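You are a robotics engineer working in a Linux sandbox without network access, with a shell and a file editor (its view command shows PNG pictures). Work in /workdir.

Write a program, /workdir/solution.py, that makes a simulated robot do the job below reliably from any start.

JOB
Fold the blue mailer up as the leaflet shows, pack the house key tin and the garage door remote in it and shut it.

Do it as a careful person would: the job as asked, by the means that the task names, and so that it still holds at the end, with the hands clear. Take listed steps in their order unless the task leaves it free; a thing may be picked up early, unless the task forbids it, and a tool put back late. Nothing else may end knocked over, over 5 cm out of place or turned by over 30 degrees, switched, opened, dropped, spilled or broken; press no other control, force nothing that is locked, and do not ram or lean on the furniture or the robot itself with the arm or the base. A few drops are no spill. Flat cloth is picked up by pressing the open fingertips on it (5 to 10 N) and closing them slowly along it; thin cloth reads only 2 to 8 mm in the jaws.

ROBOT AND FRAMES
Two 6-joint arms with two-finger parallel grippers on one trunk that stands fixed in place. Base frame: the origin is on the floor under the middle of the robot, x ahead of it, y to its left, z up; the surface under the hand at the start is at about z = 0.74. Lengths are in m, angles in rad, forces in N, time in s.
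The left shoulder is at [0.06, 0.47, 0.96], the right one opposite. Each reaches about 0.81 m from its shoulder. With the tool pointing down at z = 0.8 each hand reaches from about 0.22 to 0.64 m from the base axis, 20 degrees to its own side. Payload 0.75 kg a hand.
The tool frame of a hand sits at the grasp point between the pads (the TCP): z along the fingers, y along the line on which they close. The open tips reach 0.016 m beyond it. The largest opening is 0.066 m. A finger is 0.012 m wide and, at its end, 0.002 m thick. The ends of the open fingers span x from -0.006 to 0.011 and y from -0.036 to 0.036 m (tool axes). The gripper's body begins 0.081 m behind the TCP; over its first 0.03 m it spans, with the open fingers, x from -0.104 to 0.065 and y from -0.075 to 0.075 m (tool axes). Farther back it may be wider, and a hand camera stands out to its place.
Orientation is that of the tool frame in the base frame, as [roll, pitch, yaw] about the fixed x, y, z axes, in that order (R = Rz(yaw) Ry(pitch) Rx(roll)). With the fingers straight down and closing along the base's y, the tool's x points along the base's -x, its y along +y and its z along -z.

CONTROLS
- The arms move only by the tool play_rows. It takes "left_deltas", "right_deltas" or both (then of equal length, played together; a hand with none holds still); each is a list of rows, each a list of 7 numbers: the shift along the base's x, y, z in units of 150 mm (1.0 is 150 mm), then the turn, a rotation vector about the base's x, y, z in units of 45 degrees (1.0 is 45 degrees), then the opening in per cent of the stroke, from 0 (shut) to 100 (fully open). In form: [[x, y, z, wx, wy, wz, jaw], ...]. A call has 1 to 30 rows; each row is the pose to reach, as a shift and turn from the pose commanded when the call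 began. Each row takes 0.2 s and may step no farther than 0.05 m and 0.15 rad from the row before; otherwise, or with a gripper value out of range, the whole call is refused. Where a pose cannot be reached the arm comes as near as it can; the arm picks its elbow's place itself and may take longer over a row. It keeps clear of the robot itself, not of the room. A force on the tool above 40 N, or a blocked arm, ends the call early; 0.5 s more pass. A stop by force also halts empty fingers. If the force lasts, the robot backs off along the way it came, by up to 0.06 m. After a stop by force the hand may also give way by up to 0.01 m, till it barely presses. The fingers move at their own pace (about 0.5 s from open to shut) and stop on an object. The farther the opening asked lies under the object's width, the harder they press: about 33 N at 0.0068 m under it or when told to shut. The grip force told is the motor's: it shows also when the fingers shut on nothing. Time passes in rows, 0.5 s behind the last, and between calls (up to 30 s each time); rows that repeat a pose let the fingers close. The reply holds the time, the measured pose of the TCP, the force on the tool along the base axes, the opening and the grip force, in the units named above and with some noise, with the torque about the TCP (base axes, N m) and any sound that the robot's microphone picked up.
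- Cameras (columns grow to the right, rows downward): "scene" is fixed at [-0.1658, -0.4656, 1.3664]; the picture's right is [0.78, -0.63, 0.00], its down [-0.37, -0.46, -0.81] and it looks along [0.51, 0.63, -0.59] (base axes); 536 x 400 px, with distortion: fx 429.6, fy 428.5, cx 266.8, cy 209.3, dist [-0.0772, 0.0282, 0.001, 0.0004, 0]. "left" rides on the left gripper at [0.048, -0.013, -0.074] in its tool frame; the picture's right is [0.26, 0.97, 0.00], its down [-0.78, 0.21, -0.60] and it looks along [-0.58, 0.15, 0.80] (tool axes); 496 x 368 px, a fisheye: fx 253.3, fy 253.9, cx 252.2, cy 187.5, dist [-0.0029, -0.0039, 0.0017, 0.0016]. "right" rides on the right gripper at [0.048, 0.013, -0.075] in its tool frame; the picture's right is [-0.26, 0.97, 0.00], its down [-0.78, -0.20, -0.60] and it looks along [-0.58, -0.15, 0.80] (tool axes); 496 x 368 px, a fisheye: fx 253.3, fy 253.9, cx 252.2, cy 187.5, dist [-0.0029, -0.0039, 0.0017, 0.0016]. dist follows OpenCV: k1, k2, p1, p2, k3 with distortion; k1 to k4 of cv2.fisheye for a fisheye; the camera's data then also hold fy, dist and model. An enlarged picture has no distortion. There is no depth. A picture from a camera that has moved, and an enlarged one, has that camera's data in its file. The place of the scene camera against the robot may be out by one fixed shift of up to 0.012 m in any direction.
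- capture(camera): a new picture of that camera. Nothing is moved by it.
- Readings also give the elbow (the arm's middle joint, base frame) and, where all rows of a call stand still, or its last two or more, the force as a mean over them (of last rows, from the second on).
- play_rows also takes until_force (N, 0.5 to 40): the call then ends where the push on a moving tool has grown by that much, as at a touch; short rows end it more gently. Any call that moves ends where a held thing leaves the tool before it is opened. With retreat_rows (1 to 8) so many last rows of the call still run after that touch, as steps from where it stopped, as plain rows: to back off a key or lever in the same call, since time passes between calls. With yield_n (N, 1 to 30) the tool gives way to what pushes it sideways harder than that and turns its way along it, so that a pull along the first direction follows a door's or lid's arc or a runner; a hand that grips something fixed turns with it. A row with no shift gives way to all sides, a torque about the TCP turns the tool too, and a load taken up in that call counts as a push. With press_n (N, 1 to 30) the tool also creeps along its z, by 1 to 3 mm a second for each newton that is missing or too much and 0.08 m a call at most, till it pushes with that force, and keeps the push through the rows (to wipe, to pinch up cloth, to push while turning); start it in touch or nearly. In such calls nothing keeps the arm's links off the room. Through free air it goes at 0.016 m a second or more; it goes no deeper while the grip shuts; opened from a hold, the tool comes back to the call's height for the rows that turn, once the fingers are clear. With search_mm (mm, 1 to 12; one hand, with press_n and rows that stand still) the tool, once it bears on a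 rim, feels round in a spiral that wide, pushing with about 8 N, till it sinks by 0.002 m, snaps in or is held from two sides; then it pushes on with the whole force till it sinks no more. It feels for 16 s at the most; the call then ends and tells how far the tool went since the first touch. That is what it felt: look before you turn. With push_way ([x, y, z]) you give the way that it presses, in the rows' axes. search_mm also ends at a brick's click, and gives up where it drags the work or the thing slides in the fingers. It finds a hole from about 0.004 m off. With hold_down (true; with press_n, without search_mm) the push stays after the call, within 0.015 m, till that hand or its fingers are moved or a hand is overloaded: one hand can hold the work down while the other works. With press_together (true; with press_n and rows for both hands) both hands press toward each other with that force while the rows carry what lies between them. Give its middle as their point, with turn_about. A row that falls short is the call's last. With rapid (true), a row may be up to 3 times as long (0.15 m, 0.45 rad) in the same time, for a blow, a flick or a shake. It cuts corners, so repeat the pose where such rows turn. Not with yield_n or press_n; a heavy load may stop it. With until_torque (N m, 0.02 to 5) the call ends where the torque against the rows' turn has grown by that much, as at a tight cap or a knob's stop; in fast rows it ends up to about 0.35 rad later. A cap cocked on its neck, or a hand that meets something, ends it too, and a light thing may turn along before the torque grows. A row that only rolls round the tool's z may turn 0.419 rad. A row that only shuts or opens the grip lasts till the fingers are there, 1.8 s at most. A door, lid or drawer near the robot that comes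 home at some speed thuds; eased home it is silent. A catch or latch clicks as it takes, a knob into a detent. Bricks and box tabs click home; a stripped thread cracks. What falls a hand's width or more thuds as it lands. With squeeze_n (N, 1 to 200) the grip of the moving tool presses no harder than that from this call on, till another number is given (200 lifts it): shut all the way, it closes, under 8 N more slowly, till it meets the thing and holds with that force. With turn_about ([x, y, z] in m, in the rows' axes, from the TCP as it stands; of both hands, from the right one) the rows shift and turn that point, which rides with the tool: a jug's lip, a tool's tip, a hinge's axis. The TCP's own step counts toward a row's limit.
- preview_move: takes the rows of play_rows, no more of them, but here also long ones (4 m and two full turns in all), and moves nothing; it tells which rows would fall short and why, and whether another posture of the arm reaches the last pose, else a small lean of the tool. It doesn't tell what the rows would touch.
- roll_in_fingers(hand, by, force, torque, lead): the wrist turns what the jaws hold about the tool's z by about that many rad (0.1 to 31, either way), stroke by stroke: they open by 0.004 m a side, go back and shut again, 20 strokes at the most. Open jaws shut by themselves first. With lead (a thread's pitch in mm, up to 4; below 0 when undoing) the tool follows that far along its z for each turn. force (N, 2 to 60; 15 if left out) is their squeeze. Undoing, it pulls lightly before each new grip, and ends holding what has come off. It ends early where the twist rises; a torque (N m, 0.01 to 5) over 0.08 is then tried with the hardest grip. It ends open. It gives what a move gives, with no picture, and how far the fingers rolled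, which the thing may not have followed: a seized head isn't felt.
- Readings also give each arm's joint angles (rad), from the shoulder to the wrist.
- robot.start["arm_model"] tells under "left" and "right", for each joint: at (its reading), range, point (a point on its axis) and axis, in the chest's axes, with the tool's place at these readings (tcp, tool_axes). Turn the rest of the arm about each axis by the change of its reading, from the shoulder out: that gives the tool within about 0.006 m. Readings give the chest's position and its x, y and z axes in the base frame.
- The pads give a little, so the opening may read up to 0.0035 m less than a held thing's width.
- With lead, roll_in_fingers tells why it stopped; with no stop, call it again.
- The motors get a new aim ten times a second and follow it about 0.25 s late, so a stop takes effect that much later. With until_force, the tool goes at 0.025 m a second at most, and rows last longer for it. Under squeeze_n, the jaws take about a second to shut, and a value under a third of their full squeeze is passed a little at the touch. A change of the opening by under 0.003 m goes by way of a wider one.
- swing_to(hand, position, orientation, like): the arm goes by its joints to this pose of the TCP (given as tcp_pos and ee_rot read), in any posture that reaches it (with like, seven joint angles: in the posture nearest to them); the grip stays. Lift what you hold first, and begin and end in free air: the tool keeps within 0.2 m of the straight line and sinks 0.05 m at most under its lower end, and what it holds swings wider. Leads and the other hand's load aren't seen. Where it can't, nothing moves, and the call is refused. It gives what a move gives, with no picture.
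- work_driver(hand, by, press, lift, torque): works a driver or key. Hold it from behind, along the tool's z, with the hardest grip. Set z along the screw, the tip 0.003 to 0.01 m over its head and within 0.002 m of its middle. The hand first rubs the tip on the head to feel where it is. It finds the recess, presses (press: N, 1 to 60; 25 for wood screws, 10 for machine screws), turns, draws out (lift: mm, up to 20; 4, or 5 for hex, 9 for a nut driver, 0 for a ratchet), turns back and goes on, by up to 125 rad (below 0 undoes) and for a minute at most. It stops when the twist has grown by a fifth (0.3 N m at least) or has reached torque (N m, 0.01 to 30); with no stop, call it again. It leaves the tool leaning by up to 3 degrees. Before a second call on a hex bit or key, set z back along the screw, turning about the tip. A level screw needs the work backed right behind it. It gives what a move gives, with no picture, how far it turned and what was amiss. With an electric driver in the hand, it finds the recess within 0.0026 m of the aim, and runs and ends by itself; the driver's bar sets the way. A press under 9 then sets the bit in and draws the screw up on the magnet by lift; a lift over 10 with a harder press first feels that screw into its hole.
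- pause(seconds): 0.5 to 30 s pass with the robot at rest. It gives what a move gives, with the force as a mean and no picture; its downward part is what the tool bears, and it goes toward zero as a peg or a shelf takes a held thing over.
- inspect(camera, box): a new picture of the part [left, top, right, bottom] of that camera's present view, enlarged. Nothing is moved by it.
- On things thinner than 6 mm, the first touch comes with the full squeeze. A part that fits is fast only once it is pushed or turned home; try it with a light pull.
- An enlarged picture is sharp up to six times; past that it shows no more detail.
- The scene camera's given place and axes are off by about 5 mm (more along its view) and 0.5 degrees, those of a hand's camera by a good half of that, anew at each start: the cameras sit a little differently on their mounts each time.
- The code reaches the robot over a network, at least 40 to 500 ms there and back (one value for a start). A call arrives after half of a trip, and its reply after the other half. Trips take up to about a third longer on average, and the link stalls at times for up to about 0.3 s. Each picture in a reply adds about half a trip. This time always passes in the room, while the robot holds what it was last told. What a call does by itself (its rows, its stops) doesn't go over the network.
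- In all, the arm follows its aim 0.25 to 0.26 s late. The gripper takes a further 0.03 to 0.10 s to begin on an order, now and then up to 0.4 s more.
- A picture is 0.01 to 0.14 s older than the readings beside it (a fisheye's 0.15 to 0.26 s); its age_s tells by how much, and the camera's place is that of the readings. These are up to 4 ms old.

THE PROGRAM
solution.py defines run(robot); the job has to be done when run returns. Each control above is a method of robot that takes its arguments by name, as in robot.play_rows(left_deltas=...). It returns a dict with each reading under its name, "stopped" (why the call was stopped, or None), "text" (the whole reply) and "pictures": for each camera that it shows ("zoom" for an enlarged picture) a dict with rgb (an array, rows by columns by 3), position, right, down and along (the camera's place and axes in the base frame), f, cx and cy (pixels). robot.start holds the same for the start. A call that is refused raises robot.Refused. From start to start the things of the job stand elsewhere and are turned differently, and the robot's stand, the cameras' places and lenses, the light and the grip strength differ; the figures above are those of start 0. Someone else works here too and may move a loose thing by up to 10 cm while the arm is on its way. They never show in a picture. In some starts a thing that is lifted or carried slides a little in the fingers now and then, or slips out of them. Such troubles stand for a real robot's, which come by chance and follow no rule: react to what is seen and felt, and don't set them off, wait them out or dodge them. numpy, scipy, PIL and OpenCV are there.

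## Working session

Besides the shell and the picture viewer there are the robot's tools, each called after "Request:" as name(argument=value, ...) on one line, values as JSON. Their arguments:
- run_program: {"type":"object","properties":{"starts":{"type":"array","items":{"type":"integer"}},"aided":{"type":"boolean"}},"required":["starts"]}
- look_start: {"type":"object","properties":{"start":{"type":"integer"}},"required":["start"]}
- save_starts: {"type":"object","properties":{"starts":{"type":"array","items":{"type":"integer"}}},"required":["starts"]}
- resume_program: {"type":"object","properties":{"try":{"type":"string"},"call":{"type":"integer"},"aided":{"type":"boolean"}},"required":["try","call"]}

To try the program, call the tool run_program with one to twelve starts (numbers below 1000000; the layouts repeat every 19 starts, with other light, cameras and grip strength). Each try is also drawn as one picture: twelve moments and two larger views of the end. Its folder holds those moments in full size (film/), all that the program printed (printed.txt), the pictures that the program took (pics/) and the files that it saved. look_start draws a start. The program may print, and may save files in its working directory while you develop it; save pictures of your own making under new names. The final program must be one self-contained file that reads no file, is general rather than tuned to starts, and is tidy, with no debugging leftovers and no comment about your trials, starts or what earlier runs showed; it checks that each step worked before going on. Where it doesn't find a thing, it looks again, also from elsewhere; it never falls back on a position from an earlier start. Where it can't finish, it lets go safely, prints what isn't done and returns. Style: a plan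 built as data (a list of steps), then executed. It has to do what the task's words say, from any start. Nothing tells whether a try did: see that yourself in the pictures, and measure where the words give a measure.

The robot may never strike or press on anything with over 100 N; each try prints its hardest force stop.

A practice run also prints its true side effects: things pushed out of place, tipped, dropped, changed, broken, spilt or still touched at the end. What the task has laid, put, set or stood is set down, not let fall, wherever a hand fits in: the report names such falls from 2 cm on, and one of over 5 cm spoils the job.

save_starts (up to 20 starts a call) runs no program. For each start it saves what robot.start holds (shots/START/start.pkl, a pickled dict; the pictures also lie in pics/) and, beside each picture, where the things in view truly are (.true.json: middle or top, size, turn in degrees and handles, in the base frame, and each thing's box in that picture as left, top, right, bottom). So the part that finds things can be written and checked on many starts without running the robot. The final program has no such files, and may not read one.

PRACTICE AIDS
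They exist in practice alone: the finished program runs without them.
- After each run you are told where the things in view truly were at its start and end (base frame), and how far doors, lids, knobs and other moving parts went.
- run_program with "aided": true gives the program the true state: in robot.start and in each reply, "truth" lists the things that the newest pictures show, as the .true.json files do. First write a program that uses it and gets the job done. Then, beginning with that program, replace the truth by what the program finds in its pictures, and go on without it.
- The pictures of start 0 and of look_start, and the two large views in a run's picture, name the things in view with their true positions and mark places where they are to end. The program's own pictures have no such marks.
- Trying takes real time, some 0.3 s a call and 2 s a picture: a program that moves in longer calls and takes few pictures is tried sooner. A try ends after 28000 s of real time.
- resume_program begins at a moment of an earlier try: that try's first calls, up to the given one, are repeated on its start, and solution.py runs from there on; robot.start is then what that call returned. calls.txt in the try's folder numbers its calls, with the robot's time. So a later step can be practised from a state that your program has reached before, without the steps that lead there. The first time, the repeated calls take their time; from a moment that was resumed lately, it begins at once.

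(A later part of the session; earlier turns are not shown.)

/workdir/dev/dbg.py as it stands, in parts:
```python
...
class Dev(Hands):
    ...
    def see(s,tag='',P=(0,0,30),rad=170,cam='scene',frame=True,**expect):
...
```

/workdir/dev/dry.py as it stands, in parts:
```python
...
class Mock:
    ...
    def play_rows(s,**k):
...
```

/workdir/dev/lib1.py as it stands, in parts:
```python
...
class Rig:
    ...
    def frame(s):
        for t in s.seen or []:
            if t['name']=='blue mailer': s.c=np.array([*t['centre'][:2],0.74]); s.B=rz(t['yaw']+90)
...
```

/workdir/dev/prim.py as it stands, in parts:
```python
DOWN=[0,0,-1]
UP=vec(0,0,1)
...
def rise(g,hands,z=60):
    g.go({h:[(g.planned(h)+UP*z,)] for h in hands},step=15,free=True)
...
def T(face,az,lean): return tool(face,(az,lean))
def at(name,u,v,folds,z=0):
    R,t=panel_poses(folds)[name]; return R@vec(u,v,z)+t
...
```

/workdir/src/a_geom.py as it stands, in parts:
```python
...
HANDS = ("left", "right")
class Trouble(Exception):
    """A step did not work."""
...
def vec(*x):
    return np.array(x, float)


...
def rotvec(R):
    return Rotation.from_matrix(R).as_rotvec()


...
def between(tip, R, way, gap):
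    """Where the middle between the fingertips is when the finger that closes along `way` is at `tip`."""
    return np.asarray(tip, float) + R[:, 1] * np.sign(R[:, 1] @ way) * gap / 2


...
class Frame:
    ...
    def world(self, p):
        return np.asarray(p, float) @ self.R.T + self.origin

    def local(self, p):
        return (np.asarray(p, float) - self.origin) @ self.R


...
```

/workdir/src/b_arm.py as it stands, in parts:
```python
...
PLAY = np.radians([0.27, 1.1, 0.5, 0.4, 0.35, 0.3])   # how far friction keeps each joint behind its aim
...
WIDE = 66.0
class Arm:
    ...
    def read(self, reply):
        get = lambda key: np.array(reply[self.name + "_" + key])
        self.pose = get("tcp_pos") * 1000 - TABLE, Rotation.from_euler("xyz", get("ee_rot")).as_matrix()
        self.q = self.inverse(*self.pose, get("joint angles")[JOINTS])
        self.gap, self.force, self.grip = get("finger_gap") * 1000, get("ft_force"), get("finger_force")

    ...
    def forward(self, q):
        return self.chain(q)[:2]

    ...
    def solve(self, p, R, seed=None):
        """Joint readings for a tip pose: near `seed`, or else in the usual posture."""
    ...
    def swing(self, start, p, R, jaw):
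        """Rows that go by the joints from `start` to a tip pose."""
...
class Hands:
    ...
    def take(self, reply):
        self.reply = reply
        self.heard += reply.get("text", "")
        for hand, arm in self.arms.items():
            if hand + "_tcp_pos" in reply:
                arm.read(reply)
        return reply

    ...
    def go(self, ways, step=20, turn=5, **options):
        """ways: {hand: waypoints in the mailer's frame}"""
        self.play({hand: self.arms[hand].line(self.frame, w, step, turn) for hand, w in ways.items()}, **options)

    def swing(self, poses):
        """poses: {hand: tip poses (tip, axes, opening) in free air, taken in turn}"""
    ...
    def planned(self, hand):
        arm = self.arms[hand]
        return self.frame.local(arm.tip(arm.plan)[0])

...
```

```bash
cd /workdir
cat dev/dry.py; cat dev/p3.py; cat dev/pose.py; cat mk
```

```text
"""dry run of solution.py with ideal arms; reports clearances"""
import sys,pickle,numpy as np,os,runpy
from scipy.spatial import cKDTree
from scipy.spatial.transform import Rotation as Rot
import cv2
M=runpy.run_path('/workdir/solution.py'); os.makedirs('/tmp/dry',exist_ok=True); os.chdir('/tmp/dry')
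def loft(levels,step=4):
    P=[]
    for (d0,*a),(d1,*b) in zip(levels,levels[1:]):
        for k in np.linspace(0,1,int((d1-d0)/step)+2):
            x0,x1,y0,y1=np.array(a)*(1-k)+np.array(b)*k; d=d0+(d1-d0)*k
            xs=np.linspace(x0,x1,int((x1-x0)/step)+2); ys=np.linspace(y0,y1,int((y1-y0)/step)+2)
            if (d==levels[0][0] or d==levels[-1][0]): P+=[(x,y,-d) for x in xs for y in ys]
            else: P+=[(x,y,-d) for x in xs for y in (y0,y1)]+[(x,y,-d) for x in (x0,x1) for y in ys]
    return np.array(P)
def bx(d0,d1,*a): return loft([(d0,*a),(d1,*a)],7)
FING=loft([(0,-6,6,0,2),(50,-23,21,4.5,22.5),(66,-29,26,6,26),(77,-27,24,7,26),(88,-20,20,7,26)])
def parts(h,jaw):
    fy=-13 if h=='left' else 13
    return {'finger':np.r_[FING+[0,jaw/2,0],(FING+[0,jaw/2,0])*[1,-1,1]],**BODY,'cube':CUBE+[0,fy,0]}
BODY={'bar':np.r_[bx(88,118,-21,21,-76,76),bx(100,120,-37,28,-35,35)],'d405':np.r_[bx(111,155,-117,-68,-24,24),bx(128,150,-68,-40,-12,12)],'wrist':np.r_[bx(100,150,-40,14,-18,18),bx(150,225,-31,31,-31,31)]}
CUBE=np.r_[bx(87,110,40,62,-11,11),bx(98,106,20,40,-4,4)]
def cloud(arm,q,jaw):
    p,R=arm.tip(q); C={k:v@R.T+p for k,v in parts(arm.name,jaw).items()}
    _,_,A,P=arm.chain(q+arm.bias); w=p-R[:,2]*200; e=P[2]; ax=A[3]*np.sign(A[3]@(w-e)); L=(w-e)@ax
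    n=np.cross(ax,[0,0,1]); n/=np.linalg.norm(n); m=np.cross(ax,n)
    C['forearm']=np.array([w-ax*s+32*(n*np.cos(t)+m*np.sin(t)) for s in np.arange(0,L,12) for t in np.arange(0,6.28,0.52)])
    return C
def pdist(P,name,pose):
    R,t=pose; Q=(P-t)@R; dz=abs(Q[:,2]-1.5)-1.5; poly=np.array(M['PANELS'][name][3],float)
    near=(dz<12)&(Q[:,:2]>poly.min(0)-12).all(1)&(Q[:,:2]<poly.max(0)+12).all(1)
    if not near.any(): return 99
    Q=Q[near]; dz=dz[near]; c=poly.astype('f4')
    e=np.array([max(0,-cv2.pointPolygonTest(c,(float(x),float(y)),True)) for x,y in Q[:,:2]])
    return np.where(e>0,np.hypot(e,np.maximum(dz,0)),dz).min()
def clearances(g,Q,J,hands):
    C={h:cloud(g.arms[h],Q[h],J[h]) for h in Q}; out={}; poses=M['panel_poses'](g.folds)
    for h in hands:
        for k,P in C[h].items():
            if k!='finger': out[h[0]+'.'+k+'/table']=P[:,2].min()
            out[h[0]+'.'+k+'/stand']=np.hypot(np.maximum(P[:,0]-180,0),np.maximum(P[:,2]-117,0)).min()-8
            out[h[0]+'.'+k+'/leaflet']=np.hypot(np.maximum((650+P[:,2]*0.35-P[:,0])*0.94,0),np.maximum(abs(P[:,1]-110)-230,0)).min()-8
            L=g.frame.local(P)
            if L[:,2].min()<215:
                for n in poses:
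                    if k=='finger' and abs(poses[n][0][2,2]-1)<1e-3 and poses[n][1][2]<1: continue
                    out[h[0]+'.'+k+'/'+M['short'](n)]=pdist(L,n,poses[n])+(3 if k=='finger' else 0)
    for k,P in C['left'].items():
        T=cKDTree(P)
        for m,S in C['right'].items(): out['l.%s/r.%s'%(k,m)]=min(99,T.query(S,distance_upper_bound=30)[0].min())-8
    return out
class Mock:
    dry=None
    class Refused(Exception): pass
    def __init__(s):
        s.start=pickle.load(open('/workdir/shots/11/start.pkl','rb')); s.r=dict(s.start,text='',stopped=None); s.t=0; s.q=None
    def play_rows(s,**k):
        g=s.dry; s.r=dict(s.r); hs=[h for h in g.arms if h+'_deltas' in k]; n=len(k[hs[0]+'_deltas']); worst={}; s.t+=n*.2+.7
        if s.q is None: s.q={h:a.q.copy() for h,a in g.arms.items()}; s.aim={h:a.q.copy() for h,a in g.arms.items()}; s.j={h:66 for h in g.arms}
        P0={h:g.arms[h].forward(s.aim[h]) for h in hs}; qs={h:[] for h in hs}; last={h:np.zeros(6) for h in hs}
        for i in range(n):
            for h in hs:
                a=g.arms[h]; w=np.array(k[h+'_deltas'][i]); p=P0[h][0]+w[:3]*150; R=Rot.from_rotvec(w[3:6]*np.pi/4).as_matrix()@P0[h][1]
                if np.linalg.norm(w[:3]-last[h][:3])*150>50 or (Rot.from_rotvec(w[3:6]*np.pi/4)*Rot.from_rotvec(last[h][3:6]*np.pi/4).inv()).magnitude()>.15: print('   ROW TOO LONG',h,i)
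                last[h]=w; s.aim[h]=a.inverse(p,R,s.aim[h]); s.q[h]=np.clip(s.q[h],s.aim[h]-M['PLAY'],s.aim[h]+M['PLAY']); s.j[h]=w[6]*.66; qs[h].append(np.degrees(s.q[h]))
            if g.n>=SKIP and (i%2==0 or i==n-1):
                for key,v in clearances(g,s.q,s.j,hs).items():
                    if v<worst.get(key,(99,))[0]: worst[key]=(v,i+1)
        note=''
        for h in hs:
            p,R=g.arms[h].forward(s.q[h]); s.r[h+'_tcp_pos']=(p+M['TABLE'])/1000; s.r[h+'_ee_rot']=Rot.from_matrix(R).as_euler('xyz'); s.r[h+'_joint angles']=np.insert(s.q[h],2,0); s.r[h+'_finger_gap']=s.j[h]/1000
            Q=np.array(qs[h])
            if Q[:,4].min()<16 or abs(Q[:,[3,5]]).max()>163 or Q[:,1].max()>66 or Q[:,2].min()<14: note+=' %s q%s q5min %.0f'%(h[0],Q[-1].round().astype(int),Q[:,4].min())
        bad=' '.join('%s=%.0f@%d'%(k,*v) for k,v in worst.items() if v[0]<4)
        if (bad or note) and g.n>=SKIP:
            f=sys._getframe()
            while f.f_code.co_name in ('play_rows','play','go','swing'): f=f.f_back
            print('#%d %s:%d (%d rows)'%(g.n+1,f.f_code.co_name,f.f_lineno,n),note,bad)
        return s.r
    def pause(s,seconds): s.t+=seconds; return s.r
if __name__=='__main__':
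    SKIP=int(sys.argv[1]) if len(sys.argv)>1 else 0
    m=Mock(); M['run'](m); print('time %.0f s, %d calls'%(m.t,m.dry.n))
S1=Frame(355,25,-45)
def front(g):
    g.swing({'left':[(vec(-90,110,120),tool(-90,(0,15),(90,-10)),50)]}); hold(g,'right',(15,25,3),T(-90,155,35)); g.see('h')
    V=40; e=lambda a:at('front',-104.3,V,{'front':a},1.5)
    for k in range(3):
        try: peel(g,'left',e(0),heading(0),tool(-90,(0,15),(90,-10)),[e(a) for a in (25,35,45)],gap=50,push=11+2*k,look=dict(P=e(30),rad=120,frame=False))
        except Trouble as t: print('TROUBLE',t); rise(g,['left']); press(g,{'right':g.at('right')},18)
        g.see('r',front=22)
        if g.folds['front']>8: break
    assert g.folds['front']>8
    R=tool(-110,(0,22),(90,-33)); c=lambda a,r=46:at('front',-46.5-r,V,{'front':a},-2)
    g.go({'left':[(vec(-125,V,60),tool(-90,(0,10),(90,-20)),0),(vec(-125,V,30),R,0),(vec(-115,V,9),),(vec(-97,V,9),)]},step=10)
    g.go({'left':[(c(a),) for a in (35,50,65,80,95,110,125,138)]},step=8); g.show('left','138'); g.see('f',frame=False,front=138)
    g.go({'left':[(None,)]},wait=22,press_n=12,free=True); g.show('left','pressed'); g.see('f',frame=False)
    g.go({'left':[(c(a),) for a in (120,100,80,60)]},free=True,step=12); g.see('r',front=78)
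    for k in range(2):
        g.go({'left':[(c(a),) for a in (80,100,120,138)]},step=14)
        g.go({'left':[(None,)]},wait=5,press_n=12,free=True)
        g.go({'left':[(c(a),) for a in (120,100,80,60)]},free=True,step=14); g.see('r',front=78)
    g.go({'left':[(vec(-110,V,120),)]}); rise(g,['right'],90)
def back(g):
    g.swing({'left':[(vec(-60,160,160),T(90,-90,20),0),(vec(0,120,90),T(90,-90,42),0)],'right':[(vec(150,-60,140),T(-90,120,25),66)]})
    hold(g,'left',(-8,74,3),T(90,-90,42),back=50); g.see('h')
    V=38; ch=lambda k:{'back':k,'lid':k*.85,'flap':k*.35}
    e=lambda k:at('flap',246,V,ch(k),1.5)
    peel(g,'right',e(0),heading(180),tool(-90,(180,15),(90,14)),[e(k) for k in (7,12,20)],curl=5,look=dict(P=(150,0,50),frame=False))
    g.see('r',(150,0,30),back=7,lid=6,flap=2)
    assert g.folds['lid']>2
    f=dict(g.folds); ez=at('flap',221,-67,f); print('edge',ez); z=max(12,ez[2]-16); B=lambda az,lean:T(az+150,az,lean)
    g.go({'right':[(vec(280,-60,110),)]}); g.swing({'right':[(vec(ez[0],-105,z+45),B(98,52),0)]})
    g.go({'right':[(vec(ez[0],-85,z),),(vec(ez[0],-54,z),)]},step=12); g.see('u',(150,0,30),frame=False)
    for part in (((11,8,116,-54,100,62),(16,12,112,-54,105,74),(25,18,95,-52,125,86)),((35,22,72,-48,147,86),(48,20,40,-35,152,82)),((62,14,12,-15,155,74),(80,12,-6,10,155,64)),((100,12,-10,35,152,54),(113,12,-10,35,155,48)),((138,12,-10,35,160,38),)):
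        w=[]
        if part[0][0]==138: g.go({'left':[(vec(-10,84,18),),(vec(-10,190,100),)]},free=True)
        for b,l,s,v,az,lean in part:
            f={'back':b,'lid':l,'flap':4}; w.append((at('flap' if s>90 else 'lid' if s>0 else 'back',104.4+s,v,f,-3),B(az,lean)))
        if g.dry: g.folds.update(f); g.folds['back']=160
        g.go({'right':w},step=10); g.show('right','b%d'%b); g.see('b',(80,0,60),frame=False,**f)
    c=lambda a:at('back',94,35,{'back':a},-3)
    g.go({'right':[(None,)]},wait=22,press_n=12,free=True,push_way=list(g.frame.R@vec(-.3,0,-1))); g.see('b',(80,0,60),frame=False)
    g.go({'right':[(c(a),B(155,lean)) for a,lean in ((120,45),(100,54),(80,64))]+[(c(80)+vec(30,-10,0),)]},free=True,step=12); g.see('r',back=78)
    g.go({'right':[(vec(170,-80,100),B(140,55))]}); g.see('e')
def run(robot):
    g=Dev(robot)
    drag(g,Frame(351,13,-50),{'left':((-10,115,3),tool(180)),'right':((10,-115,3),tool(180))})
    if g.dry: g.frame=S1
    front(g); back(g)
"""offline choice of tool orientations"""
import numpy as np,pickle,cv2,itertools
from scipy.spatial import cKDTree
exec(open('/workdir/src/a_geom.py').read()); exec(open('/workdir/src/b_arm.py').read())
np.set_printoptions(precision=0,suppress=True,linewidth=200)
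ST=pickle.load(open('/workdir/shots/11/start.pkl','rb')); ARM={h:Arm(h,ST) for h in HANDS}
def loft(levels,step=5):
    P=[]
    for (d0,*a),(d1,*b) in zip(levels,levels[1:]):
        for k in np.linspace(0,1,int((d1-d0)/step)+2):
            x0,x1,y0,y1=np.array(a)*(1-k)+np.array(b)*k; d=d0+(d1-d0)*k
            xs=np.linspace(x0,x1,int((x1-x0)/step)+2); ys=np.linspace(y0,y1,int((y1-y0)/step)+2)
            if (d==levels[0][0] or d==levels[-1][0]): P+=[(x,y,-d) for x in xs for y in ys]
            else: P+=[(x,y,-d) for x in xs for y in (y0,y1)]+[(x,y,-d) for x in (x0,x1) for y in ys]
    return np.array(P)
def bx(d0,d1,*a): return loft([(d0,*a),(d1,*a)],11)
FING=loft([(0,-6,6,0,2),(50,-23,21,4.5,22.5),(66,-29,26,6,26),(88,-20,20,7,26)],7)
BODY=np.r_[bx(88,118,-21,21,-76,76),bx(100,120,-37,28,-35,35),bx(111,155,-117,-68,-24,24),bx(128,150,-68,-40,-12,12),bx(100,150,-40,14,-18,18),bx(150,225,-31,31,-31,31)]
CUBE=np.r_[bx(87,110,40,62,-11,11),bx(98,106,20,40,-4,4)]
def gripper(h,jaw):
    F=FING+[0,jaw/2,0]; return np.r_[F,F*[1,-1,1],BODY,CUBE+[0,-13 if h=='left' else 13,0]]
DF={}
for n,(_,_,_,o) in PANELS.items():
    m=np.full((1000,1000),255,'u1'); cv2.fillPoly(m,[np.round(np.array(o)+500).astype('i4')],0); DF[n]=cv2.distanceTransform(m,cv2.DIST_L2,5)
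def pdist(P,poses,skip=()):
    best=np.full(len(P),999.); who=np.zeros(len(P),int)
    for i,(n,(R,t)) in enumerate(poses.items()):
        if n in skip: continue
        Q=(P-t)@R; ij=np.clip((Q[:,:2]+500.5).astype(int),0,999); d=np.hypot(DF[n][ij[:,1],ij[:,0]],np.maximum(abs(Q[:,2]-1.5)-1.5,0))
        who=np.where(d<best,i,who); best=np.minimum(best,d)
    return best,who
def arm_cloud(h,frame,tip,R,jaw,seed=None):
    a=ARM[h]; q=a.solve(frame.world(tip),frame.R@R,seed); G=gripper(h,jaw); _,_,A,P=a.chain(q)
    w=frame.world(tip-R[:,2]*216); e=P[2]; ax=A[3]*np.sign(A[3]@(w-e)); L=(w-e)@ax; n=np.cross(ax,[0,0,1]); n/=np.linalg.norm(n); m=np.cross(ax,n)
    s,t=np.meshgrid(np.arange(0,L,20),np.arange(0,6.28,0.8)); FA=w-ax*s.reshape(-1,1)+32*(n*np.cos(t).reshape(-1,1)+m*np.sin(t).reshape(-1,1))
    return q,np.r_[G@R.T+tip,frame.local(FA)],np.r_[-G[:,2],np.full(len(FA),250)]
def score(h,frame,tip,R,jaw,poses,other=None,skip=(),near=14):
    """smallest margin in mm (scaled near the tip), and what limits it"""
    try: q,P,d=arm_cloud(h,frame,np.array(tip,float),R,jaw)
    except Trouble: return -99,'reach'
    Q=np.degrees(q); W=frame.world(P); k=np.clip(60/np.maximum(d,1),1,5); far=d>near
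    dist,who=pdist(P[far],poses,skip); i=(dist*k[far]).argmin()
    m={list(poses)[who[i]]+'@d%.0f'%d[far][i]:(dist*k[far])[i]-3,'table':(P[:,2]-np.where(d>80,12,0))[d>45].min(),
       'stand':np.hypot(np.maximum(W[:,0]-180,0),np.maximum(W[:,2]-117,0)).min()-8,
       'leaflet':np.hypot(np.maximum((650+W[:,2]*0.35-W[:,0])*0.94,0),np.maximum(abs(W[:,1]-110)-230,0)).min()-8,
       'q2':(68-Q[1])*3,'q3':(Q[2]-18)*1.5,'q4':168-abs(Q[3]),'q5':min(Q[4]-12,120-Q[4])*2,'q6':168-abs(Q[5])}
    if other is not None: m['other']=other.query(P,distance_upper_bound=80)[0].min()-10
    n=min(m,key=m.get); return m[n],n
def tree(h,frame,tip,R,jaw): return cKDTree(arm_cloud(h,frame,np.array(tip,float),R,jaw)[1])
def search(h,frame,path,make,grid,top=4,other=None,label='',**kw):
    """path: [(tip or f(R), jaw, folds)]; make(*params) -> axes"""
    path=[(t,j,panel_poses(f)) for t,j,f in path]; out=[]; cut=-50
    for prm in itertools.product(*grid):
        R=make(*prm); worst=(999,'')
        for i,(t,j,ps) in enumerate(path):
            v,n=score(h,frame,t(R) if callable(t) else t,R,j,ps,other[i] if isinstance(other,list) else other,**kw)
            if v<worst[0]: worst=(v,'%s#%d'%(n,i))
            if v<cut: break
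        out.append((worst[0],prm,worst[1])); out.sort(key=lambda x:-x[0]); out=out[:top]
        if len(out)==top: cut=max(cut,out[-1][0])
    print(label,'; '.join('%s %.0f %s'%(p,v,n) for v,p,n in out)); return out
T=lambda face,az,lean: tool(face,(az,lean))
def at(name,u,v,folds,z=0):
    R,t=panel_poses(folds)[name]; return R@vec(u,v,z)+t
#!/bin/bash
# mk EXP... : build a development solution.py
cd /workdir; cat src/a_geom.py src/b_arm.py dev/dbg.py "$@" > solution.py
```

View /workdir/shots/11/pics/000_scene.png

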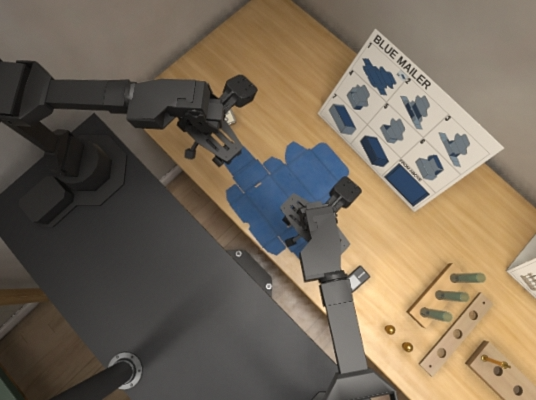

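```bash
cd /workdir; cat > dev/q1.py <<'E'
SIDE={'left':1,'right':-1}
def squeeze(g,u,edge,L,top,names,lean=30,face=180,over=5,together=0,step=8,extra=2):
    R={h:T(face,-90*s,lean) for h,s in SIDE.items()}; P=lambda h,v,z:vec(u,SIDE[h]*v,z)
    def st(tag,look=True):
        if g.dry: return
        x=''
        if look:
            sys.stdout=open('/dev/null','w'); g.see('f',(u,0,0),edge+20,frame=False); sys.stdout=sys.__stdout__
            x=' '.join('/'.join('%.0f'%g.seen.get(n.replace('%s',h),-9) for n in names) for h in SIDE)+' sh%s'%g.frame.local(g.true.world((u,0,0)))[1].round()
        print(tag,' | '.join('%.1f,%.1f F%.0f,%.0f'%(edge-s*g.at(h)[1],g.at(h)[2],-s*(g.frame.R.T@g.arms[h].force)[1],g.arms[h].force[2]) for h,s in SIDE.items()),x)
    g.swing({h:[(P(h,edge+12,60),R[h],0)] for h in SIDE})
    g.go({h:[(P(h,edge+12,z),) for z in (10,5,1)] for h in SIDE},step=15)
    g.go({h:[(None,)] for h in SIDE},wait=7,press_n=4,push_way=DOWN,free=True); st('dn',0)
    z0={h:g.at(h)[2] for h in SIDE}; z=dict(z0)
    g.go({h:[(P(h,edge-over,z[h]),)] for h in SIDE},step=3,wait=1,press_n=4,push_way=DOWN); st('in',0)
    for h in SIDE: z[h]+=10
    g.go({h:[(P(h,edge-over,z[h]),)] for h in SIDE},step=3.4,lead=0); st('up',0)
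    for k in range(12):
        H={h:g.at(h)[2]-z0[h] for h in SIDE}; m=np.mean(list(H.values()))
        if m>top: break
        for h in SIDE: z[h]+=step-np.clip(H[h]-m,-3,3)
        m+=step if m>1 else 3; inw=over+extra*min(k+1,2)+L-np.sqrt(L*L-min(m,.92*L)**2)
        if together: g.go({h:[(g.planned(h)+UP*step,)] for h in SIDE},step=2,lead=0,press_n=together,press_together=True,free=False)
        else: g.go({h:[(P(h,edge-inw,z[h]),)] for h in SIDE},step=2,lead=0)
        st('k%d'%k)
    g.go({h:[(g.planned(h)+vec(0,SIDE[h]*(25+L*.4),0),),(g.planned(h)+vec(0,SIDE[h]*(25+L*.4),40),)] for h in SIDE},free=True,step=8)
    g.see('r',(u,0,0),edge+20)
def run(robot):
    g=Dev(robot)
    for a,k in (((-71,122.2,41,26,['%s front ear']),{}),((71,122.2,41,26,['%s back ear']),dict(together=8)),((0,207,124,70,['%s outer','%s top','%s inner']),dict(step=12))):
        try: squeeze(g,*a,**k)
        except Trouble as t: print('TROUBLE',t); rise(g,HANDS); g.see('t')
E
./mk dev/prim.py dev/q1.py; python3 dev/dry.py
```

```text
time 70 s, 35 calls
```

Request:
run_program(starts=[11], aided=true)

```text
start 11: the program ran to its end; ended at 73 s after 49 calls; force stops 0; side effects: none; picture: runs/031_start11/film.png
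truly, at the start (base frame, m): blue mailer middle [0.37, 0.053, 0.741], turned -97.0 degrees; house key tin middle [0.443, 0.358, 0.748], turned 157.0 degrees; blue mailer inside top [0.373, 0.052, 0.743], turned -97.0 degrees; garage door remote middle [0.381, -0.262, 0.748], turned -5.0 degrees; blue mailer right wall top middle [0.353, -0.091, 0.741], turned to -0.0 degrees (shut 90.0, open 0.0); blue mailer right outer wall middle [0.356, -0.059, 0.741], turned to -0.0 degrees (shut 90.0, open 0.0); blue mailer right inner wall middle [0.349, -0.122, 0.741], turned to -0.0 degrees (shut 90.0, open 0.0); blue mailer right front ear middle [0.284, -0.038, 0.741], turned to -0.0 degrees (shut 90.0, open 0.0); blue mailer right back ear middle [0.431, -0.055, 0.741], turned to 0.0 degrees (shut 90.0, open 0.0); blue mailer front wall middle [0.295, 0.062, 0.741], turned to 0.0 degrees (shut 90.0, open 0.0); blue mailer back wall middle [0.445, 0.044, 0.741], turned to -0.0 degrees (shut 90.0, open 0.0); blue mailer right lid wing middle [0.507, -0.057, 0.741], turned to 0.0 degrees (shut 90.0, open 0.0); blue mailer lid middle [0.518, 0.035, 0.741], turned to -0.0 degrees (shut 90.0, open 0.0); blue mailer left front ear middle [0.308, 0.161, 0.741], turned to -0.0 degrees (shut 90.0, open 0.0); blue mailer left outer wall middle [0.383, 0.164, 0.741], turned to -0.0 degrees (shut 90.0, open 0.0); blue mailer left wall top middle [0.387, 0.197, 0.741], turned to -0.0 degrees (shut 90.0, open 0.0)
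truly, at the end (base frame, m): blue mailer middle [0.369, 0.026, 0.742], turned -98.0 degrees; house key tin middle [0.443, 0.358, 0.748], turned 157.0 degrees; blue mailer inside top [0.373, 0.026, 0.743], turned -98.0 degrees; garage door remote middle [0.381, -0.262, 0.748], turned -5.0 degrees; blue mailer right inner wall middle [0.343, -0.148, 0.742], turned to 0.0 degrees (shut 90.0, open 0.0); blue mailer left inner wall middle [0.395, 0.201, 0.742], turned to 0.0 degrees (shut 90.0, open 0.0); blue mailer right wall top middle [0.347, -0.117, 0.742], turned to 0.0 degrees (shut 90.0, open 0.0); blue mailer left wall top middle [0.39, 0.169, 0.742], turned to 0.0 degrees (shut 90.0, open 0.0); blue mailer right outer wall middle [0.352, -0.085, 0.742], turned to -0.0 degrees (shut 90.0, open 0.0); blue mailer left outer wall middle [0.385, 0.137, 0.742], turned to 0.0 degrees (shut 90.0, open 0.0); blue mailer right front ear middle [0.281, -0.062, 0.742], turned to 0.0 degrees (shut 90.0, open 0.0); blue mailer right back ear middle [0.427, -0.084, 0.742], turned to 0.0 degrees (shut 90.0, open 0.0); blue mailer left back ear middle [0.457, 0.114, 0.742], turned to 0.0 degrees (shut 90.0, open 0.0); blue mailer left front ear middle [0.31, 0.136, 0.742], turned to 0.1 degrees (shut 90.0, open 0.0); ball knob middle [0.345, -0.42, 0.757], turned -90.0 degrees; blue mailer left lid wing middle [0.53, 0.096, 0.742], turned to 0.0 degrees (shut 90.0, open 0.0)
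truly, parts that move: blue mailer right wall top turns from 90 (shut) to 0 (open) degrees: -0 at the start, -0 to -0 on the way, 0 at the end; blue mailer right outer wall turns from 90 (shut) to 0 (open) degrees: -0 at the start, -0 to -0 on the way, -0 at the end; blue mailer right inner wall turns from 90 (shut) to 0 (open) degrees: -0 at the start, -0 to -0 on the way, 0 at the end; blue mailer right front ear turns from 90 (shut) to 0 (open) degrees: -0 at the start, -0 to -0 on the way, 0 at the end; blue mailer right back ear turns from 90 (shut) to 0 (open) degrees: 0 at the start, -0.1 to 0 on the way, 0 at the end; blue mailer front wall turns from 90 (shut) to 0 (open) degrees: 0 at the start, 0 to 0 on the way, -0 at the end; blue mailer back wall turns from 90 (shut) to 0 (open) degrees: -0 at the start, -0 to 0.1 on the way, -0 at the end; blue mailer right lid wing turns from 90 (shut) to 0 (open) degrees: 0 at the start, 0 to 0 on the way, 0 at the end
dn -10.6,-1.5 F2,5 | -8.9,0.5 F4,2 
in -1.4,-1.3 F-11,8 | 0.3,0.4 F-9,3 
up 0.1,-0.9 F-3,-2 | -1.9,0.4 F-4,2 
k0 2.4,3.0 F0,-3 | -1.8,4.2 F0,-3 0 0 sh0.0
k1 7.1,10.4 F0,-3 | 1.9,11.4 F-1,-2 0 0 sh0.0
k2 9.2,17.4 F-0,-3 | 5.3,20.2 F-0,-3 0 0 sh0.0
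k3 15.2,25.1 F-1,-3 | 11.3,27.6 F-0,-3 0 0 sh0.0
#15 05r  @369,52,-8
dn -11.9,-3.3 F-2,8 | -10.5,-0.6 F-6,11 
in -2.4,-3.3 F-11,8 | 0.7,2.0 F-15,11 
up -2.7,-3.0 F-8,5 | 0.5,2.1 F-5,6 
k0 8.6,-2.7 F-1,-2 | 6.3,4.3 F-1,-1 0 0 sh-12.0
k1 22.0,0.9 F-1,-1 | 21.9,17.1 F-3,-1 0 0 sh-20.0
k2 34.3,6.4 F-0,-3 | 37.3,30.6 F-4,1 0 0 sh-20.0
k3 46.7,11.1 F-0,-3 | 50.8,38.9 F-4,1 0 0 sh-20.0
#30 10r  @370,34,-10
dn -11.8,-2.8 F-1,6 | -15.1,-0.1 F-3,5 
in 5.3,-1.1 F-0,1 | 5.1,5.3 F-2,2 
up 5.2,-1.4 F1,-4 | 1.8,3.2 F-0,-3 
k0 7.6,10.8 F0,-2 | 3.2,12.6 F-0,-3 0/0/0 -0/0/0 sh-8.0
k1 11.6,21.3 F0,-4 | 8.0,24.8 F-1,-3 0/0/0 -0/0/0 sh-8.0
k2 14.2,34.2 F0,-2 | 11.1,36.5 F-1,-2 0/0/0 -0/0/0 sh-8.0
k3 19.4,45.4 F1,-2 | 15.9,48.3 F1,-4 0/0/0 -0/0/0 sh-8.0
k4 25.4,57.0 F-1,-3 | 22.7,59.4 F0,-4 0/0/0 -0/0/0 sh-8.0
k5 32.5,69.4 F-1,-3 | 29.6,70.6 F0,-3 0/0/0 -0/0/0 sh-8.0
#49 17r  @369,26,-8
```

```bash
cd /workdir; cat > dev/q1.py <<'E'
SIDE={'left':1,'right':-1}
def slack(g,ways,n=8,share=1.0,**kw):
    """takes up the play for the coming move without moving"""
    deltas={}
    for h,d in ways.items():
        a=g.arms[h]; p,R=a.tip(a.plan); dq=a.solve(p+g.frame.R@d,R,a.plan)-a.plan
        off0=a.aim-a.plan; off1=np.clip(off0+dq*6,-PLAY,PLAY); off1=off0+(off1-off0)*share; p0,R0=a.forward(a.aim); rows=[]
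        for k in np.arange(1,n+1)/n:
            a.aim=a.plan+off0+(off1-off0)*k; p,R=a.forward(a.aim); rows.append([float(x) for x in (*(p-p0)/150,*rotvec(R@R0.T)/(np.pi/4),min(100,a.jaw/WIDE*100))])
        deltas[h+'_deltas']=rows
    r=g.take(g.robot.play_rows(**deltas,**kw))
    if r['stopped']: raise Trouble(r['stopped'])
def squeeze(g,u,edge,L,top,names,lean=15,face=180,over=8,together=0,step=8,pn=6,gap=66):
    R={h:T(face,-90*s,lean) for h,s in SIDE.items()}; P=lambda h,v,z:between(vec(u,SIDE[h]*v,z),R[h],vec(0,-SIDE[h],0),gap)
    tip=lambda h:(g.at(h)-P(h,edge,0))*[1,-SIDE[h],1]
    def st(tag,look=True):
        if g.dry: return
        x=''
        if look:
            sys.stdout=open('/dev/null','w'); g.see('f',(u,0,0),edge+20,frame=False); sys.stdout=sys.__stdout__
            x=' '.join('/'.join('%.0f'%g.seen.get(n.replace('%s',h),-9) for n in names) for h in SIDE)+' sh%.0f'%g.frame.local(g.true.world((u,0,0)))[1]
        print(tag,'|'.join('%.0f,%.0f F%.0f,%.0f'%(*tip(h)[1:],-s*(g.frame.R.T@g.arms[h].force)[1],g.arms[h].force[2]) for h,s in SIDE.items()),x)
    g.swing({h:[(P(h,edge+10,60),R[h],gap)] for h in SIDE})
    g.go({h:[(P(h,edge+10,z),) for z in (10,5,1)] for h in SIDE},step=15)
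    g.go({h:[(None,)] for h in SIDE},wait=7,press_n=pn,push_way=DOWN,free=True); st('dn',0)
    z0={h:tip(h)[2] for h in SIDE}; z=dict(z0)
    g.go({h:[(P(h,edge-over,z[h]),)] for h in SIDE},step=2,wait=1,press_n=pn,push_way=DOWN); st('in',0)
    if not together:
        slack(g,{h:UP*10 for h in SIDE},10); st('sl',0)
    else:
        g.go({h:[(g.planned(h)+UP*12,)] for h in SIDE},step=1.2,lead=0,press_n=together,press_together=True); st('up',0)
    for k in range(8):
        H={h:tip(h)[2]-z0[h] for h in SIDE}; m=np.mean(list(H.values()))
        if m>top: break
        dz={h:step-np.clip(H[h]-m,-3,3) for h in SIDE}
        for h in SIDE: z[h]+=dz[h]
        m+=step if m>1 else 3; inw=over+L-np.sqrt(L*L-min(m,.92*L)**2)
        if together: g.go({h:[(g.planned(h)+UP*dz[h],)] for h in SIDE},step=1.2,lead=0,press_n=together,press_together=True)
        else: g.go({h:[(P(h,edge-inw,z[h]),)] for h in SIDE},step=2,lead=0)
        st('k%d'%k)
        if not g.dry and m>10 and max(g.seen.get(n.replace('%s',h),0) for n in names for h in SIDE)<1: break
    for h in SIDE: a=g.arms[h]; a.aim,a.plan=a.aim+(a.q-a.plan)*(1 if together else 0),a.q.copy() if together else a.plan
    g.go({h:[(g.planned(h)+vec(0,SIDE[h]*(25+L*.4),0),),(g.planned(h)+vec(0,SIDE[h]*(25+L*.4),40),)] for h in SIDE},free=True,step=8)
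    g.see('r',(u,0,0),edge+20)
def run(robot):
    g=Dev(robot)
    for a,k in (((-71,122.2,41,26,['%s front ear']),{}),((71,122.2,41,26,['%s back ear']),dict(together=10)),((0,207,124,70,['%s outer','%s top','%s inner']),dict(step=12))):
        try: squeeze(g,*a,**k)
        except Trouble as t: print('TROUBLE',t); rise(g,HANDS); g.see('t')
E
./mk dev/prim.py dev/q1.py; python3 dev/dry.py
```

```text
time 75 s, 33 calls
```

Request:
run_program(starts=[11], aided=true)

```text
start 11: the program ran to its end; ended at 73 s after 43 calls; force stops 0; side effects: none; picture: runs/032_start11/film.png
truly, at the start (base frame, m): blue mailer middle [0.37, 0.053, 0.741], turned -97.0 degrees; house key tin middle [0.443, 0.358, 0.748], turned 157.0 degrees; blue mailer inside top [0.373, 0.052, 0.743], turned -97.0 degrees; garage door remote middle [0.381, -0.262, 0.748], turned -5.0 degrees; blue mailer right wall top middle [0.353, -0.091, 0.741], turned to -0.0 degrees (shut 90.0, open 0.0); blue mailer right outer wall middle [0.356, -0.059, 0.741], turned to -0.0 degrees (shut 90.0, open 0.0); blue mailer right inner wall middle [0.349, -0.122, 0.741], turned to -0.0 degrees (shut 90.0, open 0.0); blue mailer right front ear middle [0.284, -0.038, 0.741], turned to -0.0 degrees (shut 90.0, open 0.0); blue mailer right back ear middle [0.431, -0.055, 0.741], turned to 0.0 degrees (shut 90.0, open 0.0); blue mailer front wall middle [0.295, 0.062, 0.741], turned to 0.0 degrees (shut 90.0, open 0.0); blue mailer back wall middle [0.445, 0.044, 0.741], turned to -0.0 degrees (shut 90.0, open 0.0); blue mailer right lid wing middle [0.507, -0.057, 0.741], turned to 0.0 degrees (shut 90.0, open 0.0); blue mailer lid middle [0.518, 0.035, 0.741], turned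 to -0.0 degrees (shut 90.0, open 0.0); blue mailer left front ear middle [0.308, 0.161, 0.741], turned to -0.0 degrees (shut 90.0, open 0.0); blue mailer left outer wall middle [0.383, 0.164, 0.741], turned to -0.0 degrees (shut 90.0, open 0.0); blue mailer left wall top middle [0.387, 0.197, 0.741], turned to -0.0 degrees (shut 90.0, open 0.0)
truly, at the end (base frame, m): blue mailer middle [0.367, 0.036, 0.748], turned -97.0 degrees; house key tin middle [0.443, 0.358, 0.748], turned 157.0 degrees; blue mailer inside top [0.371, 0.035, 0.749], turned -97.0 degrees; garage door remote middle [0.381, -0.262, 0.748], turned -5.0 degrees; blue mailer right inner wall middle [0.345, -0.139, 0.743], turned to 1.9 degrees (shut 90.0, open 0.0); blue mailer left inner wall middle [0.388, 0.21, 0.744], turned to 1.3 degrees (shut 90.0, open 0.0); blue mailer right wall top middle [0.349, -0.108, 0.744], turned to 2.6 degrees (shut 90.0, open 0.0); blue mailer right outer wall middle [0.353, -0.076, 0.747], turned to -7.9 degrees (shut 90.0, open 0.0); blue mailer left wall top middle [0.385, 0.179, 0.744], turned to 1.2 degrees (shut 90.0, open 0.0); blue mailer right front ear middle [0.281, -0.054, 0.752], turned to -2.6 degrees (shut 90.0, open 0.0); blue mailer left outer wall middle [0.381, 0.147, 0.744], turned to 0.5 degrees (shut 90.0, open 0.0); blue mailer right back ear middle [0.428, -0.073, 0.747], turned to -6.2 degrees (shut 90.0, open 0.0); blue mailer left back ear middle [0.452, 0.126, 0.743], turned to -0.5 degrees (shut 90.0, open 0.0); blue mailer left front ear middle [0.306, 0.144, 0.744], turned to -4.7 degrees (shut 90.0, open 0.0); blue mailer right lid wing middle [0.503, -0.075, 0.748], turned to 0.0 degrees (shut 90.0, open 0.0); blue mailer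 left lid wing middle [0.526, 0.109, 0.742], turned to 1.3 degrees (shut 90.0, open 0.0)
truly, parts that move: blue mailer right wall top turns from 90 (shut) to 0 (open) degrees: -0 at the start, -4.5 to 15.1 on the way, 2.6 at the end; blue mailer right outer wall turns from 90 (shut) to 0 (open) degrees: -0 at the start, -46.9 to -0 on the way, -7.9 at the end; blue mailer right inner wall turns from 90 (shut) to 0 (open) degrees: -0 at the start, -5 to 13.8 on the way, 1.9 at the end; blue mailer right front ear turns from 90 (shut) to 0 (open) degrees: -0 at the start, -17 to -0 on the way, -2.6 at the end; blue mailer right back ear turns from 90 (shut) to 0 (open) degrees: 0 at the start, -22.2 to 0 on the way, -6.2 at the end; blue mailer front wall turns from 90 (shut) to 0 (open) degrees: 0 at the start, -1.5 to 0 on the way, -0.4 at the end; blue mailer back wall turns from 90 (shut) to 0 (open) degrees: -0 at the start, -0.1 to 0.7 on the way, -0.1 at the end; blue mailer right lid wing turns from 90 (shut) to 0 (open) degrees: 0 at the start, 0 to 0 on the way, 0 at the end
dn -9,-1 F-1,3|-9,1 F-5,5 
in 1,-2 F-15,17|1,-0 F-15,11 
sl 3,-1 F-8,-1|3,0 F-8,-0 
k0 3,-0 F-5,-3|2,1 F-5,-4 -20 -16 sh1
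k1 3,8 F-4,-4|2,8 F-5,-4 -21 -14 sh0
k2 3,13 F-7,-3|2,14 F-8,-3 -20 -15 sh1
#13 04r LFE=-4 RFE=-2 @369,53,-7 tilt 1
dn -9,-3 F-2,10|-8,1 F-8,10 
in -1,-4 F-10,6|0,-0 F-13,8 
up 1,-2 F-10,1|4,2 F-14,1 
k0 -0,0 F-11,-1|4,6 F-15,0 -14 -21 sh-0
k1 -1,3 F-13,-3|6,10 F-16,2 -11 -22 sh2
#24 07r LBE=-1 RBE=-4 @366,52,-7 tilt 1
dn -11,-3 F1,6|-15,1 F2,6 
in 2,-3 F-12,13|0,-0 F-15,6 
sl 3,-2 F-9,-1|4,1 F-8,-3 
k0 4,7 F-5,-4|5,12 F-4,-3 -13/3/3 -26/6/6 sh-0
k1 5,18 F-6,-4|6,22 F-7,-2 -11/3/3 -31/9/8 sh-2
k2 8,30 F-5,-3|10,34 F-5,-4 -7/2/3 -47/15/14 sh-5
k3 19,45 F0,-3|19,48 F-0,-2 0/1/1 -8/3/2 sh-16
k4 26,57 F1,-2|25,61 F-0,-3 0/1/1 -8/3/2 sh-16
k5 33,70 F0,-4|33,72 F-1,-3 0/1/1 -8/3/2 sh-16
#43 14r LW=1 @367,36,-7 tilt 2
```

```bash
cd /workdir
python3 - <<'E'
s=open('dev/q1.py').read()
i=s.index('def run(robot)')
s=s[:i]+'''def run(robot):
    g=Dev(robot)
    for a,k in (((-71,122.2,41,26,['%s front ear']),dict(gap=0,lean=10,over=6)),((71,122.2,41,26,['%s back ear']),dict(gap=0,lean=0,over=5)),((0,207,124,70,['%s outer','%s top','%s inner']),dict(step=12,gap=0,lean=10,over=5))):
        try: squeeze(g,*a,**k)
        except Trouble as t: print('TROUBLE',t); rise(g,HANDS); g.see('t')
'''
s=s.replace("max(g.seen.get(n.replace('%s',h),0) for","max(abs(g.seen.get(n.replace('%s',h),0)) for")
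open('dev/q1.py','w').write(s)
E
./mk dev/prim.py dev/q1.py; python3 dev/dry.py
```

```text
time 70 s, 32 calls
```

Request:
run_program(starts=[11], aided=true)

```text
start 11: the program ran to its end; ended at 69 s after 41 calls; force stops 0; side effects: none; picture: runs/033_start11/film.png
truly, at the start (base frame, m): blue mailer middle [0.37, 0.053, 0.741], turned -97.0 degrees; house key tin middle [0.443, 0.358, 0.748], turned 157.0 degrees; blue mailer inside top [0.373, 0.052, 0.743], turned -97.0 degrees; garage door remote middle [0.381, -0.262, 0.748], turned -5.0 degrees; blue mailer right wall top middle [0.353, -0.091, 0.741], turned to -0.0 degrees (shut 90.0, open 0.0); blue mailer right outer wall middle [0.356, -0.059, 0.741], turned to -0.0 degrees (shut 90.0, open 0.0); blue mailer right inner wall middle [0.349, -0.122, 0.741], turned to -0.0 degrees (shut 90.0, open 0.0); blue mailer right front ear middle [0.284, -0.038, 0.741], turned to -0.0 degrees (shut 90.0, open 0.0); blue mailer right back ear middle [0.431, -0.055, 0.741], turned to 0.0 degrees (shut 90.0, open 0.0); blue mailer front wall middle [0.295, 0.062, 0.741], turned to 0.0 degrees (shut 90.0, open 0.0); blue mailer back wall middle [0.445, 0.044, 0.741], turned to -0.0 degrees (shut 90.0, open 0.0); blue mailer right lid wing middle [0.507, -0.057, 0.741], turned to 0.0 degrees (shut 90.0, open 0.0); blue mailer lid middle [0.518, 0.035, 0.741], turned to -0.0 degrees (shut 90.0, open 0.0); blue mailer left front ear middle [0.308, 0.161, 0.741], turned to -0.0 degrees (shut 90.0, open 0.0); blue mailer left outer wall middle [0.383, 0.164, 0.741], turned to -0.0 degrees (shut 90.0, open 0.0); blue mailer left wall top middle [0.387, 0.197, 0.741], turned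 to -0.0 degrees (shut 90.0, open 0.0)
truly, at the end (base frame, m): blue mailer middle [0.371, 0.051, 0.742], turned -97.0 degrees; house key tin middle [0.443, 0.358, 0.748], turned 157.0 degrees; blue mailer inside top [0.375, 0.05, 0.743], turned -97.0 degrees; garage door remote middle [0.381, -0.262, 0.748], turned -5.0 degrees; blue mailer left inner wall middle [0.391, 0.226, 0.742], turned to -0.2 degrees (shut 90.0, open 0.0); blue mailer right inner wall middle [0.35, -0.124, 0.742], turned to -0.2 degrees (shut 90.0, open 0.0); blue mailer right wall top middle [0.354, -0.093, 0.742], turned to -0.4 degrees (shut 90.0, open 0.0); blue mailer left wall top middle [0.388, 0.195, 0.742], turned to -0.3 degrees (shut 90.0, open 0.0); blue mailer right outer wall middle [0.358, -0.061, 0.742], turned to 0.5 degrees (shut 90.0, open 0.0); blue mailer left outer wall middle [0.384, 0.163, 0.742], turned to 0.3 degrees (shut 90.0, open 0.0); blue mailer left back ear middle [0.456, 0.142, 0.743], turned to 3.6 degrees (shut 90.0, open 0.0); blue mailer right front ear middle [0.286, -0.04, 0.742], turned to 0.0 degrees (shut 90.0, open 0.0); blue mailer right back ear middle [0.433, -0.057, 0.743], turned to 5.5 degrees (shut 90.0, open 0.0); blue mailer left front ear middle [0.309, 0.159, 0.742], turned to 0.5 degrees (shut 90.0, open 0.0); ball knob middle [0.345, -0.42, 0.757], turned -90.0 degrees; blue mailer left lid wing middle [0.53, 0.126, 0.742], turned to 0.0 degrees (shut 90.0, open 0.0)
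truly, parts that move: blue mailer right wall top turns from 90 (shut) to 0 (open) degrees: -0 at the start, -0.4 to 9.5 on the way, -0.4 at the end; blue mailer right outer wall turns from 90 (shut) to 0 (open) degrees: -0 at the start, -0 to 2 on the way, 0.5 at the end; blue mailer right inner wall turns from 90 (shut) to 0 (open) degrees: -0 at the start, -0.2 to 9.7 on the way, -0.2 at the end; blue mailer right front ear turns from 90 (shut) to 0 (open) degrees: -0 at the start, -0.1 to 0.2 on the way, 0 at the end; blue mailer right back ear turns from 90 (shut) to 0 (open) degrees: 0 at the start, 0 to 17.4 on the way, 5.5 at the end; blue mailer front wall turns from 90 (shut) to 0 (open) degrees: 0 at the start, -0.2 to 0 on the way, -0 at the end; blue mailer back wall turns from 90 (shut) to 0 (open) degrees: -0 at the start, -0 to 0.1 on the way, 0 at the end; blue mailer right lid wing turns from 90 (shut) to 0 (open) degrees: 0 at the start, 0 to 0 on the way, 0 at the end
dn -11,-2 F-1,4|-7,0 F-6,8 
in -2,-2 F-11,3|1,0 F-12,10 
sl -2,-1 F-9,-1|0,0 F-10,-0 
k0 -1,5 F-6,-2|-1,0 F-4,-4 9 0 sh1
k1 6,12 F0,-4|4,15 F-0,-3 0 -0 sh0
#11 03r  @370,53,-7
dn -9,-4 F-4,10|-9,-1 F-5,10 
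in 0,-4 F-8,12|-4,-1 F-17,10 
sl -2,-3 F-6,1|-3,0 F-8,-1 
k0 -3,-3 F-5,-2|-2,2 F-8,-2 0 3 sh-2
k1 -3,2 F-4,-2|-2,5 F-6,-3 6 7 sh-1
k2 -1,9 F-6,-3|-0,12 F-6,-3 17 17 sh-2
k3 11,19 F-0,-3|11,25 F-1,-3 4 6 sh1
k4 22,29 F-1,-3|24,44 F-2,-0 4 6 sh1
#28 09r  @369,54,-7
dn -11,-3 F1,4|-12,-0 F-0,10 
in -0,-3 F-13,13|-3,-0 F-16,8 
sl -2,-3 F-10,-1|-1,0 F-9,-1 
k0 -1,4 F-7,-4|-1,9 F-8,-3 1/2/2 2/2/2 sh-1
k1 1,17 F-7,-2|1,20 F-9,-2 0/9/9 -0/10/10 sh-1
k2 11,29 F-0,-4|10,35 F-1,-4 0/-0/-0 0/-0/-0 sh-3
#41 13r  @371,51,-7
```

```bash
cd /workdir
python3 - <<'E'
s=open('dev/q1.py').read()
i=s.index('def run(robot)')
s=s[:i]+'''def run(robot):
    g=Dev(robot)
    S=['%s outer','%s top','%s inner']
    for a,k in (((-71,122.2,41,26,['%s front ear']),dict(lean=52,over=4,pn=3)),((71,122.2,41,26,['%s back ear']),dict(lean=52,over=14,pn=4)),((25,204,121,70,S),dict(step=12,lean=52,over=4,pn=3))):
        try: squeeze(g,*a,**k)
        except Trouble as t: print('TROUBLE',t); rise(g,HANDS); g.see('t')
'''
s=s.replace("st('in',0)","st('in',1)")
open('dev/q1.py','w').write(s)
E
./mk dev/prim.py dev/q1.py; python3 dev/dry.py
```

```text
time 77 s, 33 calls
```

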